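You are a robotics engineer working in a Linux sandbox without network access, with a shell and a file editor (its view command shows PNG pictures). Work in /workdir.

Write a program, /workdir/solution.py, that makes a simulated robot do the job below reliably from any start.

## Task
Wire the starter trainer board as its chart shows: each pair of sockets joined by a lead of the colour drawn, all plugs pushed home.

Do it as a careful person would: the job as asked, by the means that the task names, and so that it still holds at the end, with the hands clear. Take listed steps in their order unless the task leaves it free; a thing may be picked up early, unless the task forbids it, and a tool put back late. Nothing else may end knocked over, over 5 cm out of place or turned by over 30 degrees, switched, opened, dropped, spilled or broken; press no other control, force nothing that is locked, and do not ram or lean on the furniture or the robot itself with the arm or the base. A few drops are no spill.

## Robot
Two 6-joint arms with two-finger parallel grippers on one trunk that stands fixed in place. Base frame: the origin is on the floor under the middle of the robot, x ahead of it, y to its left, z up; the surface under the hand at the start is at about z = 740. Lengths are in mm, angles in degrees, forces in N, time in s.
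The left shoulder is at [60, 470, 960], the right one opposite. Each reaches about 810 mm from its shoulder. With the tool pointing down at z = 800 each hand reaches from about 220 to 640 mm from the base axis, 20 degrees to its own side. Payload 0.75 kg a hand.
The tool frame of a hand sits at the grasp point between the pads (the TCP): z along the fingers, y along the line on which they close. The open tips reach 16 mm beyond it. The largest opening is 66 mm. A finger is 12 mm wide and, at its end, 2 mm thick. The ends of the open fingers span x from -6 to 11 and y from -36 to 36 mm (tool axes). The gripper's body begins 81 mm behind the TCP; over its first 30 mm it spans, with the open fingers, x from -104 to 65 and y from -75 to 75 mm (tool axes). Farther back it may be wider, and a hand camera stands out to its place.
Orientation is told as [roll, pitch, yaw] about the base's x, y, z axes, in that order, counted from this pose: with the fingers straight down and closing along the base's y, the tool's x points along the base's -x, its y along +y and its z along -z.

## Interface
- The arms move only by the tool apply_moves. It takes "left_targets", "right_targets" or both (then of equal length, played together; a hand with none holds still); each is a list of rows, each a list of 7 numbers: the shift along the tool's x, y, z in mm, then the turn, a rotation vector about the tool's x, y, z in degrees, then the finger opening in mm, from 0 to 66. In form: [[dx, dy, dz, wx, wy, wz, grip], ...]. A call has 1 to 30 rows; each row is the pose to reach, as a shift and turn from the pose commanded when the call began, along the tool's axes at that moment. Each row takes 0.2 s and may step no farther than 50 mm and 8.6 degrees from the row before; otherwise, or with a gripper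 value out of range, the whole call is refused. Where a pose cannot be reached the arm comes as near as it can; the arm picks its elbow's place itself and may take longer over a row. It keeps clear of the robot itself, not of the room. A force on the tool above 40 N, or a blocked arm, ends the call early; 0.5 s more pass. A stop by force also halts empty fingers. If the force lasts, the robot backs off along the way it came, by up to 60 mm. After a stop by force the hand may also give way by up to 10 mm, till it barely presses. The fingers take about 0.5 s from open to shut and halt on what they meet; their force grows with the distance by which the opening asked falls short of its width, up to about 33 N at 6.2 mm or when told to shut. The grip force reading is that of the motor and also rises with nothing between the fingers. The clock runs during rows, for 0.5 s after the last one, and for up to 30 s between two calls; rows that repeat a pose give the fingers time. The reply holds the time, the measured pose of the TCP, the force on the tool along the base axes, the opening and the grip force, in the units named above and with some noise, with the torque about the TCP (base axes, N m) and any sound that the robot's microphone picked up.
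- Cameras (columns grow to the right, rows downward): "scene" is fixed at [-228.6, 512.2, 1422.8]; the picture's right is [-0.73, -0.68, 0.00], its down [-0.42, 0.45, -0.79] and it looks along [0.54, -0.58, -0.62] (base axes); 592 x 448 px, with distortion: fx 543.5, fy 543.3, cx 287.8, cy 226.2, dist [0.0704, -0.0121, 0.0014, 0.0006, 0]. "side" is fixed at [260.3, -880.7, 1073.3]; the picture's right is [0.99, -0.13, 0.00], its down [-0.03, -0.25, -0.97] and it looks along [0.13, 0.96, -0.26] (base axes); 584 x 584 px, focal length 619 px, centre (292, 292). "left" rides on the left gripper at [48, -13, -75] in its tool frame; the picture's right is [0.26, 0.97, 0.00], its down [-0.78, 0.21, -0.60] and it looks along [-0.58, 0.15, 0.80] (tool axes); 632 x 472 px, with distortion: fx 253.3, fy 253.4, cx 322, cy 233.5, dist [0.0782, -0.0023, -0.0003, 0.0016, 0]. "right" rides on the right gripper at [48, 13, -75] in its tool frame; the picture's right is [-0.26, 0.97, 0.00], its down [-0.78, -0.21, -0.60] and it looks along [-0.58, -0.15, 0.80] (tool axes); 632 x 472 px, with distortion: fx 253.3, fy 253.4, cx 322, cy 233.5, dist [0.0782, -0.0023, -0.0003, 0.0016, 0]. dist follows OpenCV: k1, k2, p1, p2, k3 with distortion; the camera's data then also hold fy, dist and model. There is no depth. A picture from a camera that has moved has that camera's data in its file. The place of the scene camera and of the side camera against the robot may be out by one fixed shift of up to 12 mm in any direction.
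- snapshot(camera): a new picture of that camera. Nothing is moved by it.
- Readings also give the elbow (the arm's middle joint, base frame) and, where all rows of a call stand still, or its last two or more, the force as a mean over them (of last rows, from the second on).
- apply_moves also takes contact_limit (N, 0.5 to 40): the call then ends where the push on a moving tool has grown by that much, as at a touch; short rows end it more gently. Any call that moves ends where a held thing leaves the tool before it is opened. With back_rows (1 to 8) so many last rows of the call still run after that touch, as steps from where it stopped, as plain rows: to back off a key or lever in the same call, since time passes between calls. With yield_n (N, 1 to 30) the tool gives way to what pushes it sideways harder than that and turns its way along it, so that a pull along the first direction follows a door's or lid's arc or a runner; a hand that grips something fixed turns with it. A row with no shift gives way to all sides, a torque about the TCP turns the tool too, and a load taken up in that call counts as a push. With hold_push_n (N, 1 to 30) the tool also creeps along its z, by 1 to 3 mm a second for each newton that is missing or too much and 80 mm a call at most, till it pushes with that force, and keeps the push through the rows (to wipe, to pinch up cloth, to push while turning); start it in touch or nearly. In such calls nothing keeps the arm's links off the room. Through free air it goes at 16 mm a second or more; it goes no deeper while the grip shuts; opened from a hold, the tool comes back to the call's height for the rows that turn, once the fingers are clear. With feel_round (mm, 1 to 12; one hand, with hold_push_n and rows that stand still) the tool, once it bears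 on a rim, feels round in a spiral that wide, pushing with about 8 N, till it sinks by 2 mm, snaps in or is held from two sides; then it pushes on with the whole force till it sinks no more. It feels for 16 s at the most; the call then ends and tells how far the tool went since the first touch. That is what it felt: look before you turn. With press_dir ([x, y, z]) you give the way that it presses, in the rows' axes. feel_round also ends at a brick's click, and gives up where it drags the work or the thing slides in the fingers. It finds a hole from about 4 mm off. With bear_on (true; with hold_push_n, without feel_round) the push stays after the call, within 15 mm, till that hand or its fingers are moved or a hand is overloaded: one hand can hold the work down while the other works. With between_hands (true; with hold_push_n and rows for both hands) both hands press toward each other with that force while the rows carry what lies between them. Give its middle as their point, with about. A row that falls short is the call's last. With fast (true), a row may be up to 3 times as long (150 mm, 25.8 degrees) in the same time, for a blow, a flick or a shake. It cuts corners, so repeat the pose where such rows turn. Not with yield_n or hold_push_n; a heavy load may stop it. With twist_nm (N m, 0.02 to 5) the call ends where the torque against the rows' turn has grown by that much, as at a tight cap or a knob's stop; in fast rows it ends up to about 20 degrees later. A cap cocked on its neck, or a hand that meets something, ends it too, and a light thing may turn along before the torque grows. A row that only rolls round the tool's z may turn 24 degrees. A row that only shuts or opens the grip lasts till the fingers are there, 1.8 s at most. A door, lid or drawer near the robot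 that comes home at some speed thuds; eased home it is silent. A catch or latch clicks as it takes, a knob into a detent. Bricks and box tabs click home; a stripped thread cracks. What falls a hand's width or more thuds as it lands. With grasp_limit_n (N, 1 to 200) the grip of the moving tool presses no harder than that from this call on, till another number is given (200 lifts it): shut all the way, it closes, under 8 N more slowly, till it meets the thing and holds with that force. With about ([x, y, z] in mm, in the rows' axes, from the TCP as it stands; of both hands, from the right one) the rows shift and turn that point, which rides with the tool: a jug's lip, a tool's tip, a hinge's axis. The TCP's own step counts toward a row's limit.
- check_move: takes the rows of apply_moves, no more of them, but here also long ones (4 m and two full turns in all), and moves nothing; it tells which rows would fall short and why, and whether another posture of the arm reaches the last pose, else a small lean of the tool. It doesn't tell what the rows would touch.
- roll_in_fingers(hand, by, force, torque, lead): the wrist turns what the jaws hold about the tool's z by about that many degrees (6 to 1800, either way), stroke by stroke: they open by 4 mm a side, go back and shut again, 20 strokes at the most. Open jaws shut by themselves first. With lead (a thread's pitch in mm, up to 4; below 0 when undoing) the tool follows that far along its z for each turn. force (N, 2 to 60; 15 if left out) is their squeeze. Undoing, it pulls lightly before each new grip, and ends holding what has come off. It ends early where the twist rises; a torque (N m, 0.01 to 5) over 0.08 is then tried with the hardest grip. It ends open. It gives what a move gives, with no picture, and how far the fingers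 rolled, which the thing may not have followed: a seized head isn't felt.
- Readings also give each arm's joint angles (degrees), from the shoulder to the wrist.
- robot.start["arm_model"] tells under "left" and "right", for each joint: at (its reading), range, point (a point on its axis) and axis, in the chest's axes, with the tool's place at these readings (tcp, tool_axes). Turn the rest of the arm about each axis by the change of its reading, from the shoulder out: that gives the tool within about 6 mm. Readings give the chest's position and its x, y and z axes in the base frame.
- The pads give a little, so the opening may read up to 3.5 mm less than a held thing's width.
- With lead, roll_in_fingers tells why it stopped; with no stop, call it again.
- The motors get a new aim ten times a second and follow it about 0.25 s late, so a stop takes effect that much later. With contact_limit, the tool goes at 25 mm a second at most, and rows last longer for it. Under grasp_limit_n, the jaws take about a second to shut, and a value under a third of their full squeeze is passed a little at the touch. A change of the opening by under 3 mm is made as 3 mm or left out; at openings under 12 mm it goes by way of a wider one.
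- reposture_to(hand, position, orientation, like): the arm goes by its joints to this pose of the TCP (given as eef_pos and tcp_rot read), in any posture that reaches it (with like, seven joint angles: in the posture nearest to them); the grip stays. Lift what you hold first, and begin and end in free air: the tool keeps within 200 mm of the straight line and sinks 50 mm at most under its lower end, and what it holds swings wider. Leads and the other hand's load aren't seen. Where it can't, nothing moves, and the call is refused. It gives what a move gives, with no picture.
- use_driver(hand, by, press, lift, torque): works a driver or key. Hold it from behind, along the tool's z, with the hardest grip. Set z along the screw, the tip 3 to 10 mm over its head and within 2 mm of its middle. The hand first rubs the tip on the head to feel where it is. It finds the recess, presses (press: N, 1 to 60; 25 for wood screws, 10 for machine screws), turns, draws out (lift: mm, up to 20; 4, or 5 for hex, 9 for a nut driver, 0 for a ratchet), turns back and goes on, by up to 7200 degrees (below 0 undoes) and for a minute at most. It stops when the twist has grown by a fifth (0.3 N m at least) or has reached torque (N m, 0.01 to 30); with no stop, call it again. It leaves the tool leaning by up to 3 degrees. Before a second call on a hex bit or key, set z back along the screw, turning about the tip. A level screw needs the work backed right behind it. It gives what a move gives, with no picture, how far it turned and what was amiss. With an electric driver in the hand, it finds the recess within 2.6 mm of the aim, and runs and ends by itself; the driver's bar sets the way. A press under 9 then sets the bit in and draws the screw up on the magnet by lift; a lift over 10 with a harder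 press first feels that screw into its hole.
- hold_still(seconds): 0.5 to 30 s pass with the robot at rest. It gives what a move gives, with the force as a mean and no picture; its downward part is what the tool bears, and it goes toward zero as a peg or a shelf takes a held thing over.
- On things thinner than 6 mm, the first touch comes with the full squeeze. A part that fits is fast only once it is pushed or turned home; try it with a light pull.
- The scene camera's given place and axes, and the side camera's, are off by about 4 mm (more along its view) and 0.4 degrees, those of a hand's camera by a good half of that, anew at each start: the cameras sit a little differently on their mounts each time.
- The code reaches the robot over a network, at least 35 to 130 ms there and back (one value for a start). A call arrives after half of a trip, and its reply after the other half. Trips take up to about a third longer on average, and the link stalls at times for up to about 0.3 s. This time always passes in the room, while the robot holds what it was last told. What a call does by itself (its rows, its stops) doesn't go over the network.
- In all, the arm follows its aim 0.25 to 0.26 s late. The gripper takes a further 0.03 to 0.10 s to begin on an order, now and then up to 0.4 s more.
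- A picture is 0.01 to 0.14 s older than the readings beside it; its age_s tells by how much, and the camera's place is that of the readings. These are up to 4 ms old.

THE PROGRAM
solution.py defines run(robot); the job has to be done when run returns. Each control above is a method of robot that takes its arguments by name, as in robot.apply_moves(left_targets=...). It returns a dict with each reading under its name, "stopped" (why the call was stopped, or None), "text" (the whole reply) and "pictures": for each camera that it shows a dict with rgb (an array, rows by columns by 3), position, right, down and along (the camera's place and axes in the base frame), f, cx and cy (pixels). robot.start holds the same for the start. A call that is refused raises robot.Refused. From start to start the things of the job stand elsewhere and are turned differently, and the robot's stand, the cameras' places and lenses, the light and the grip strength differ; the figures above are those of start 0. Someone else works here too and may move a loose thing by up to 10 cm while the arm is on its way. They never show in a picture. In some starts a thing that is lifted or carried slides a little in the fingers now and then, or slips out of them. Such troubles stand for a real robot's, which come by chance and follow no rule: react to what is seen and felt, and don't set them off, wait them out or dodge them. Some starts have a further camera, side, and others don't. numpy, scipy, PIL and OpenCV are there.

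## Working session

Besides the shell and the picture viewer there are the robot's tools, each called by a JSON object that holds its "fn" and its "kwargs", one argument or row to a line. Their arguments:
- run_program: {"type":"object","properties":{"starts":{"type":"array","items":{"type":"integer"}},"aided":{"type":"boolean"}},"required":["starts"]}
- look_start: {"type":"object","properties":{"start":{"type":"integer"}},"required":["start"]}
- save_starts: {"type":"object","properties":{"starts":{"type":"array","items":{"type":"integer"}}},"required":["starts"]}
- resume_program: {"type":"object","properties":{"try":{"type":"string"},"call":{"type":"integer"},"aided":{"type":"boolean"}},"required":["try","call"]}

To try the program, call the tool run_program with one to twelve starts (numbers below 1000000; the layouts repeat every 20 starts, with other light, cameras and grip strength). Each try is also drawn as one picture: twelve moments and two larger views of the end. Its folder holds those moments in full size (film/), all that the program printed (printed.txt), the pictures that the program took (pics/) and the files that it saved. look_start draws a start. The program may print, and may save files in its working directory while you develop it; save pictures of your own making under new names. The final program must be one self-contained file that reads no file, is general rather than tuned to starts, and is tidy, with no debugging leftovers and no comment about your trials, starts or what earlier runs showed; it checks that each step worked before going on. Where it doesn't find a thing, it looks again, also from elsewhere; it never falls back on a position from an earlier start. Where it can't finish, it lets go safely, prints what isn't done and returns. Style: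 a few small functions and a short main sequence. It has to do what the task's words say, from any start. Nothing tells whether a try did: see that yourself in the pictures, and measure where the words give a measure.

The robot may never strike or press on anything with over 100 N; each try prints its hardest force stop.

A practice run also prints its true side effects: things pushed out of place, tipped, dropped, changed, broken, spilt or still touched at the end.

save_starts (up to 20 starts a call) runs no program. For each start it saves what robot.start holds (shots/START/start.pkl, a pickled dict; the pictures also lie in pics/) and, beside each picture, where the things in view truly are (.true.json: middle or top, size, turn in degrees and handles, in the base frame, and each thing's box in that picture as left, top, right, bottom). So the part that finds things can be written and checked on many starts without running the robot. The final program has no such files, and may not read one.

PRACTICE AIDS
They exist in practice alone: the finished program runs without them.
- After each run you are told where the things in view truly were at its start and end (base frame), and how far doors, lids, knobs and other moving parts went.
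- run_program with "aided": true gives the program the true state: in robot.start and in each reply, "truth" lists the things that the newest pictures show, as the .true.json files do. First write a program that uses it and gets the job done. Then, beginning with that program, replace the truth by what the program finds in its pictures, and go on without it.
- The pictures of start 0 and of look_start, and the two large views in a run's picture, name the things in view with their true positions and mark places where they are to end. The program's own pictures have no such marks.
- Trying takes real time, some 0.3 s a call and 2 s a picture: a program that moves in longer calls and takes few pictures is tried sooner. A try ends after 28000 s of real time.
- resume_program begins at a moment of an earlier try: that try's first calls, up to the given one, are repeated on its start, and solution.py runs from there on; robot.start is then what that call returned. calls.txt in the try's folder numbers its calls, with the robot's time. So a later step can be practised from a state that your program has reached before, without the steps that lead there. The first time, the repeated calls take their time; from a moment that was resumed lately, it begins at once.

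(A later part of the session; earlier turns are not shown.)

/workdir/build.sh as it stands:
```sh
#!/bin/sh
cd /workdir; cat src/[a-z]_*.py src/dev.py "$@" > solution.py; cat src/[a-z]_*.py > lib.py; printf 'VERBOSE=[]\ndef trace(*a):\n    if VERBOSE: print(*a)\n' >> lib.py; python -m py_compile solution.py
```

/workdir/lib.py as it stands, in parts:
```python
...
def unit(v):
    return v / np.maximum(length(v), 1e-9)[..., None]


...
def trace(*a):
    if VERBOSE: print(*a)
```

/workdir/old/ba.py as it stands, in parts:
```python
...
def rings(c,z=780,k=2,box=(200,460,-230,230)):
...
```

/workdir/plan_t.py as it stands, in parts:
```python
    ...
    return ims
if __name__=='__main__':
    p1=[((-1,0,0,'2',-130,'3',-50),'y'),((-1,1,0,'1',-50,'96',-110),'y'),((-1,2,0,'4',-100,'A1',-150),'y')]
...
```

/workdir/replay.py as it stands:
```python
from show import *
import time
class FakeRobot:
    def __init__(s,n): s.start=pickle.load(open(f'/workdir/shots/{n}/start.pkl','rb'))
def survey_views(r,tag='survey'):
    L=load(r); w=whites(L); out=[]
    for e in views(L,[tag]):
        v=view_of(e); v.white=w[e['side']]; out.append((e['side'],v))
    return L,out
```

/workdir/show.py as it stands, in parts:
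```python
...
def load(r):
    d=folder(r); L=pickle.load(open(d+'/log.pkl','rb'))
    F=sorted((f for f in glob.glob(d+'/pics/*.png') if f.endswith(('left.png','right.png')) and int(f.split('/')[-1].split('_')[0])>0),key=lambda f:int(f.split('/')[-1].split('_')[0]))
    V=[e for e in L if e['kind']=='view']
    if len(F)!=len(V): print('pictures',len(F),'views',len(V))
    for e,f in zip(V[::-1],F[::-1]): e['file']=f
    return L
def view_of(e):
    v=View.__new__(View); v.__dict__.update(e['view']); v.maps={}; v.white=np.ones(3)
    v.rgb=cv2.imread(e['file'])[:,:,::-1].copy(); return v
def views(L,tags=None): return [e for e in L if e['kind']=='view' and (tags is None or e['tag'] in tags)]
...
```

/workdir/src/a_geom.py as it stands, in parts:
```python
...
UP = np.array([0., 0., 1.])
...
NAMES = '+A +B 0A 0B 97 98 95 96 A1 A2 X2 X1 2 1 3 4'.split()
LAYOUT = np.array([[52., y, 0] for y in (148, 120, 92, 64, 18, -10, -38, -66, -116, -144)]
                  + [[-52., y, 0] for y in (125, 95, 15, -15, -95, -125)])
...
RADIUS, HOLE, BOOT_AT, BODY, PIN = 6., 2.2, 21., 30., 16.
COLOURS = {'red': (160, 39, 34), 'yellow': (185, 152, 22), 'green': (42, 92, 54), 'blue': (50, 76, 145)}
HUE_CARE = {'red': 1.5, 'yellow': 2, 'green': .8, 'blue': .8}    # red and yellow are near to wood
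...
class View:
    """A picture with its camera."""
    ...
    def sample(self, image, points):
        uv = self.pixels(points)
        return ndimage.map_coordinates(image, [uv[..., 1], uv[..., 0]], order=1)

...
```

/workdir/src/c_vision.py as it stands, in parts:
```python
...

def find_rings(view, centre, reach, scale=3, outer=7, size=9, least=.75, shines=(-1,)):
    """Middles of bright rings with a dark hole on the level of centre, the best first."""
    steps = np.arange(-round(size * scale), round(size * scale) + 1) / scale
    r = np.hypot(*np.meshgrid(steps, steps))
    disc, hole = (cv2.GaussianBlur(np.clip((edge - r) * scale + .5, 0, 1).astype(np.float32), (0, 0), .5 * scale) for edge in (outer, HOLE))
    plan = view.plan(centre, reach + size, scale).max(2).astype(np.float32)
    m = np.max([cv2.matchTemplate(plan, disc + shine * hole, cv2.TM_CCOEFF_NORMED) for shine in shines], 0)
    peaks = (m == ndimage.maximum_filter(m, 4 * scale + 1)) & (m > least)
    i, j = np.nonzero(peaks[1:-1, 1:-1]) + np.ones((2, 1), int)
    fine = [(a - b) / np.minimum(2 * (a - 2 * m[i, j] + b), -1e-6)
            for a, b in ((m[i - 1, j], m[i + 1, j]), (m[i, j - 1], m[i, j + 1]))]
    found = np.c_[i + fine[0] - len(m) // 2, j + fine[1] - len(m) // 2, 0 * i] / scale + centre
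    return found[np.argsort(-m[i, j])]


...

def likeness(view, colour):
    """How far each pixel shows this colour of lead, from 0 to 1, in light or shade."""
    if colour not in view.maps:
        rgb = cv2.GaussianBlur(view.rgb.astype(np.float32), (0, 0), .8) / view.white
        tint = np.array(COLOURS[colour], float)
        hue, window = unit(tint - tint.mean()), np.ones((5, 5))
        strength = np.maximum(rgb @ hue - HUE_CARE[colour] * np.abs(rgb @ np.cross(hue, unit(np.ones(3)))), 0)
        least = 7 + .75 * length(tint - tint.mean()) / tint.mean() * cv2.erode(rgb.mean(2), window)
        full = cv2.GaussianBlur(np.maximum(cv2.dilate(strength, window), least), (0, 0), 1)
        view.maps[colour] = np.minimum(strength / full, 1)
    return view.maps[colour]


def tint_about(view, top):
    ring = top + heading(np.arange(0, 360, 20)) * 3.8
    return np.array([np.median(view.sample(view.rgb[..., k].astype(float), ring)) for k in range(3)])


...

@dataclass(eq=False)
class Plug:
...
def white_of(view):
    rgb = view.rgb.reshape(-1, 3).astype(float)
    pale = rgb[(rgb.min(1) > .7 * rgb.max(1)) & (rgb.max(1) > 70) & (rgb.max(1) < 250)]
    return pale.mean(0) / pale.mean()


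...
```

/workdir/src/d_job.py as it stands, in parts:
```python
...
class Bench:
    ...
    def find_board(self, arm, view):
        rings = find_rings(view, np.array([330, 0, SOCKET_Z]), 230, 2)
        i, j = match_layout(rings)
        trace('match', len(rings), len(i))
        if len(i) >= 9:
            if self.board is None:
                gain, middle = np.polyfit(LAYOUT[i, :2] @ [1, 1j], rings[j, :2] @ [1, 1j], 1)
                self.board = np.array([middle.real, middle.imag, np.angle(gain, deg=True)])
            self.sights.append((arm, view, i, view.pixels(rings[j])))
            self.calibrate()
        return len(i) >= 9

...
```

View /workdir/v/a.png

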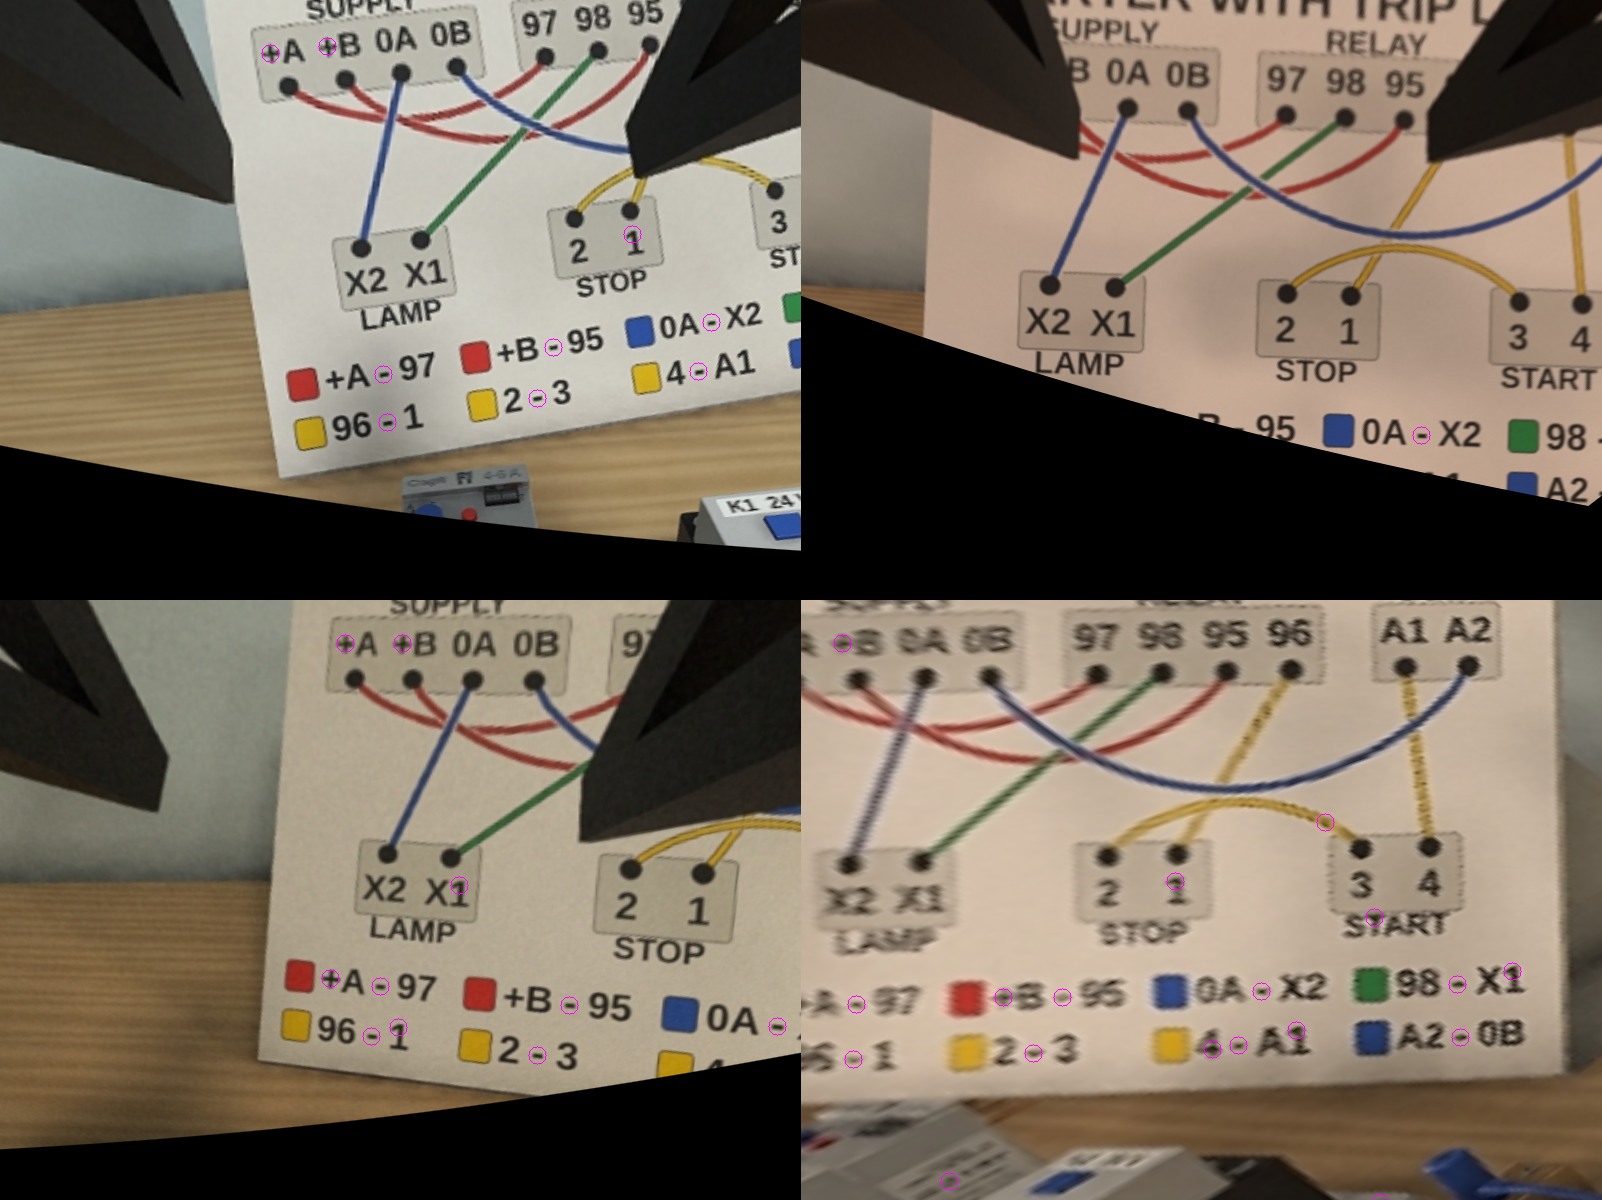

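```bash
cd /workdir; python - <<'E'
import re
s=open('src/c_vision.py').read()
a=s.index('def find_rings'); b=s.index('def likeness')
s=s[:a]+'''def find_rings(view, centre, reach, scale=3, inner=HOLE, outer=7, size=9, least=.75, shines=(-1,)):
    """Middles of bright rings with a dark hole on the level of centre, the best first."""
    steps = np.arange(-round(size * scale), round(size * scale) + 1) / scale
    r = np.hypot(*np.meshgrid(steps, steps)).astype(np.float32)
    disc, hole = (cv2.GaussianBlur(np.clip((edge - r) * scale + .5, 0, 1), (0, 0), .5 * scale) for edge in (outer, inner))
    plan = view.plan(centre, reach + size, scale).max(2).astype(np.float32)
    m = np.max([cv2.matchTemplate(plan, disc + shine * hole, cv2.TM_CCOEFF_NORMED) for shine in shines], 0)
    peaks = (m == ndimage.maximum_filter(m, 4 * scale + 1)) & (m > least)
    i, j = np.nonzero(peaks[1:-1, 1:-1]) + np.ones((2, 1), int)
    fine = [(a - b) / np.minimum(2 * (a - 2 * m[i, j] + b), -1e-6)
            for a, b in ((m[i - 1, j], m[i + 1, j]), (m[i, j - 1], m[i, j + 1]))]
    found = np.c_[i + fine[0] - len(m) // 2, j + fine[1] - len(m) // 2, 0 * i] / scale + centre
    return found[np.argsort(-m[i, j])][:60]


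def find_socket(view, socket):
    """Where the socket is seen, whether its hole is dark or glares."""
    return find_rings(view, socket, 4, least=.6, shines=(-1, .3, 2))[:1]


def match_layout(rings, layout):
    """Which of the rings are which sockets."""
    found, model = rings[:, :2] @ [1, 1j], layout[:, :2] @ [1, 1j]
    a, b = np.triu_indices(len(found), 1)
    c, d = np.nonzero(np.abs(model[:, None] - model) > 90)
    gain = (found[a] - found[b])[:, None] / (model[c] - model[d])
    i, j = np.nonzero((np.abs(np.abs(gain) - 1) < .25) & (gain.real > .5))
    if not len(i):
        return [], []
    placed = found[a[i], None] + gain[i, j, None] * (model - model[c[j], None])
    gaps = np.abs(placed[:, :, None] - found)
    best = gaps[np.clip(1 - gaps.min(2) / 10, 0, 1).sum(1).argmax()]
    sockets = np.nonzero(best.min(1) < 8)[0]
    return sockets, best.argmin(1)[sockets]


'''+s[b:]
a=s.index('def tint_about'); b=s.index('@dataclass')
s=s[:a]+'''def trace_chart(view):
    """For each colour and two of the chart's dots, how well a line or an arc of that colour joins them."""
    view = view.placed((view.pos - CHART_AT) @ CHART_AXES, CHART_AXES.T @ view.R)
    dots, model = find_rings(view, np.zeros(3), 320, scale=1, inner=4.5, outer=99, size=7, least=.72), LAYOUT * CHART_SCALE
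    i, j = match_layout(dots, model)
    if len(i) < 12:
        return 0
    t = np.linspace(.1, .9, 25)[:, None]
    bows = np.arange(-80., 81)[:, None, None] * 4 * t * (1 - t) * [1, 0, 0]
    curves = model[:, None, None, None] * t + model[:, None, None] * (1 - t) + bows + UP
    curves = curves @ cv2.findHomography(model[i, :2], dots[j, :2], cv2.RANSAC, 2)[0].T
    curves = curves / curves[..., 2:] - UP
    return np.array([np.percentile(view.sample(likeness(view, colour), curves), 25, -1).max(-1) for colour in COLOURS])


def chart_pairs(joined):
    """The best joins that use each socket once, as (colour, socket, socket)."""
    joined, pairs = joined * np.triu(np.ones((len(LAYOUT),) * 2), 1), []
    while joined.max() > .2:
        colour, *ends = np.unravel_index(joined.argmax(), joined.shape)
        trace('join', list(COLOURS)[colour], NAMES[ends[0]], NAMES[ends[1]], round(joined.max(), 2))
        pairs.append((list(COLOURS)[colour], *ends))
        joined[:, ends] = joined[:, :, ends] = 0
    return pairs


'''+s[b:]
open('src/c_vision.py','w').write(s)
s=open('src/a_geom.py').read()
s=s.replace("COLOURS = ","CHART_AT, CHART_AXES, CHART_SCALE = np.array([580., 0, 850]), cv2.Rodrigues(np.radians([0., -60, 0]))[0], np.array([.85, 1.06, 0])\nCOLOURS = ",1)
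open('src/a_geom.py','w').write(s)
s=open('src/d_job.py').read()
s=s.replace("match_layout(rings)","match_layout(rings, LAYOUT)")
open('src/d_job.py','w').write(s)
E
./build.sh; cat > chart_t.py <<'E'
from show import *
from replay import FakeRobot
import time
TRUE={('red','+A','97'),('red','+B','95'),('blue','0A','X2'),('blue','0B','A2'),('green','98','X1'),('yellow','96','1'),('yellow','2','3'),('yellow','A1','4')}
M=np.zeros((4,16,16),bool)
for c,a,b in TRUE: M[list(COLOURS).index(c),NAMES.index(a),NAMES.index(b)]=True
U=np.triu(np.ones((16,16),bool),1)
def report(name,v):
    t=time.time(); J=trace_chart(v)
    if np.ndim(J)==0: print(name,'no match'); return J
    k=np.unravel_index((J*~M*U).argmax(),J.shape)
    print(name,J[M].round(2),'false %.2f'%J[k],list(COLOURS)[k[0]],NAMES[k[1]],NAMES[k[2]],'%.1fs'%(time.time()-t)); return J
if __name__=='__main__':
    for s in range(0,12):
        L=load(f'16_{s}')
        for k,e in enumerate(views(L)[1::2]):
            v=view_of(e); v.white=white_of(v); report(f'{s}.{k}',v)
        v=View(FakeRobot(s).start['pictures']['scene']); v.white=white_of(v); report(f'{s}.scene',v)
E
python chart_t.py
```

```text
0.0 [0.47 0.36 0.01 0.04 0.07 0.5  0.63 0.  ] false 0.37 red +A 0A 0.7s
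0.1 [0.31 0.09 0.04 0.2  0.31 0.18 0.27 0.  ] false 0.24 red +A 0A 0.7s
0.scene [0.05 0.04 0.26 0.23 0.31 0.14 0.   0.12] false 0.33 red +A 0A 0.7s
1.0 no match
1.1 no match
1.scene no match
2.0 [0.03 0.04 0.52 0.51 0.47 0.33 0.   0.28] false 0.15 yellow 1 3 0.5s
2.1 [0.03 0.11 0.44 0.27 0.4  0.23 0.   0.19] false 0.14 red 98 95 0.6s
2.scene no match
3.0 no match
3.1 [0.4  0.27 0.4  0.34 0.39 0.18 0.38 0.2 ] false 0.24 red +A 0A 0.5s
3.scene [0.26 0.19 0.29 0.35 0.44 0.07 0.03 0.22] false 0.25 red +A 0A 0.5s
4.0 no match
4.1 no match
4.scene [0.4  0.36 0.39 0.27 0.46 0.29 0.45 0.22] false 0.18 yellow 1 3 0.6s
5.0 no match
5.1 no match
5.scene no match
6.0 no match
6.1 [0.37 0.32 0.5  0.03 0.44 0.28 0.   0.09] false 0.31 red +A 0A 0.6s
6.scene no match
7.0 [0.03 0.24 0.37 0.31 0.36 0.14 0.11 0.16] false 0.10 yellow 1 3 0.5s
7.1 [0.3  0.28 0.   0.36 0.35 0.19 0.28 0.16] false 0.24 red +A 0A 0.5s
7.scene no match
8.0 [0.42 0.32 0.1  0.51 0.47 0.29 0.39 0.23] false 0.19 red +A 0A 0.6s
8.1 [0.48 0.35 0.01 0.46 0.5  0.51 0.64 0.17] false 0.30 red +A 0A 0.5s
8.scene [0.3  0.18 0.1  0.06 0.19 0.   0.03 0.01] false 0.28 red +A 0A 0.5s
9.0 no match
9.1 no match
9.scene no match
10.0 no match
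10.1 no match
10.scene no match
11.0 [0.03 0.03 0.46 0.55 0.46 0.11 0.   0.23] false 0.13 yellow 1 3 0.5s
11.1 [0.03 0.04 0.58 0.05 0.56 0.35 0.   0.28] false 0.13 red 98 95 0.5s
11.scene no match
```

```bash
cd /workdir; python - <<'E'
s=open('src/c_vision.py').read()
a=s.index("    t = np.linspace(.1, .9, 25)"); b=s.index('def chart_pairs')
s=s[:a]+'''    t = np.linspace(.08, .92, 30)[:, None]
    bows = np.arange(-80., 81)[:, None, None] * 4 * t * (1 - t) * [1, 0, 0]
    curves = model[:, None, None, None] * t + model[:, None, None] * (1 - t) + bows + UP
    curves = curves @ cv2.findHomography(model[i, :2], dots[j, :2], cv2.RANSAC, 2)[0].T
    curves = curves / curves[..., 2:] - UP
    rgb = cv2.GaussianBlur(view.rgb.astype(np.float32), (0, 0), .6)
    tints = rgb / (cv2.dilate(rgb, np.ones((13, 13))) + 5) @ np.array([hue_of(colour) for colour in COLOURS]).T
    inks = np.clip(tints / .12, 0, 1) * (tints == tints.max(2, keepdims=True))
    return np.array([view.sample(ink, curves).mean(-1).max(-1) for ink in inks.transpose(2, 0, 1)])


'''+s[b:]
s=s.replace("def likeness(",'''def hue_of(colour):
    return unit(COLOURS[colour] - np.mean(COLOURS[colour]))


def likeness(''')
s=s.replace("hue, window = unit(tint - tint.mean()),","hue, window = hue_of(colour),")
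s=s.replace("    if len(i) < 12:\n        return 0","    trace('dots', len(dots), len(i))\n    if len(i) < 11:\n        return 0")
open('src/c_vision.py','w').write(s)
E
./build.sh; sed -i 's/^if __name__==.__main__.:/&\n    VERBOSE.append(1)/' chart_t.py; python chart_t.py | paste - - 
```

```text
dots 15 13	0.0 [0.91 0.79 0.23 0.55 0.67 0.94 1.   0.41] false 0.74 red +A 0A 0.6s
dots 19 12	0.1 [0.9  0.71 0.43 0.77 1.   0.76 1.   0.54] false 0.77 yellow 1 3 0.5s
dots 32 14	0.scene [0.4  0.55 0.92 0.9  1.   0.69 0.18 0.72] false 0.86 yellow 1 3 0.5s
dots 14 11	1.0 [0.13 0.34 0.93 0.93 1.   0.62 0.57 0.73] false 0.75 yellow 1 3 0.8s
dots 16 10	1.1 no match
dots 25 10	1.scene no match
dots 13 12	2.0 [0.43 0.61 0.93 0.93 1.   0.91 0.4  0.8 ] false 0.76 yellow 1 3 0.5s
dots 16 13	2.1 [0.54 0.71 0.93 0.82 1.   0.84 0.42 0.8 ] false 0.76 yellow 1 3 0.5s
dots 34 10	2.scene no match
dots 12 11	3.0 [0.15 0.23 0.94 0.93 1.   0.58 0.74 0.65] false 0.74 yellow 1 3 0.6s
dots 20 14	3.1 [0.82 0.82 0.93 0.93 1.   0.75 1.   0.79] false 0.75 yellow 1 3 0.5s
dots 28 16	3.scene [0.88 0.79 0.92 0.91 1.   0.48 0.28 0.78] false 0.83 yellow 1 3 0.5s
dots 11 11	4.0 [0.75 0.59 0.94 0.94 1.   0.65 1.   0.79] false 0.72 yellow 1 3 0.5s
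dots 15 11	4.1 [0.21 0.54 0.93 0.94 1.   0.64 0.78 0.67] false 0.74 yellow 1 3 0.5s
dots 16 14	4.scene [0.78 0.81 0.93 0.91 1.   0.87 1.   0.76] false 0.79 yellow 1 3 0.5s
dots 12 8	5.0 no match
dots 10 8	5.1 no match
dots 25 8	5.scene no match
dots 14 10	6.0 no match
dots 14 12	6.1 [0.9  0.81 0.94 0.53 1.   0.82 0.62 0.68] false 0.75 yellow 1 3 0.6s
dots 26 7	6.scene no match
dots 18 12	7.0 [0.6  0.77 0.93 0.8  1.   0.68 0.72 0.79] false 0.75 yellow 1 3 0.5s
dots 15 13	7.1 [0.9  0.8  0.54 0.81 1.   0.73 1.   0.74] false 0.75 yellow 1 3 0.5s
dots 16 11	7.scene [0.84 0.8  0.93 0.1  0.78 0.75 0.99 0.57] false 0.73 yellow 2 1 0.4s
dots 15 12	8.0 [0.92 0.82 0.73 0.93 1.   0.89 1.   0.82] false 0.74 yellow 1 3 0.7s
dots 17 13	8.1 [0.91 0.8  0.38 0.8  1.   0.93 1.   0.72] false 0.74 red +A 0A 0.5s
dots 32 12	8.scene [0.91 0.77 0.84 0.57 1.   0.38 0.44 0.58] false 0.81 yellow 1 3 0.5s
dots 17 10	9.0 no match
dots 16 11	9.1 [0.26 0.54 0.93 0.92 1.   0.76 0.67 0.79] false 0.77 yellow 1 3 0.5s
dots 57 11	9.scene [0.01 0.01 0.03 0.03 0.03 0.01 0.02 0.02] false 0.15 yellow 97 98 0.9s
dots 16 10	10.0 no match
dots 13 11	10.1 [0.66 0.82 0.93 0.6  1.   0.92 0.74 0.64] false 0.74 yellow 1 3 0.5s
dots 24 10	10.scene no match
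dots 13 12	11.0 [0.36 0.55 0.93 0.94 1.   0.65 0.32 0.8 ] false 0.76 yellow 1 3 0.7s
dots 13 12	11.1 [0.47 0.63 0.94 0.55 1.   0.92 0.37 0.76] false 0.75 yellow 1 3 0.5s
dots 27 10	11.scene no match
```

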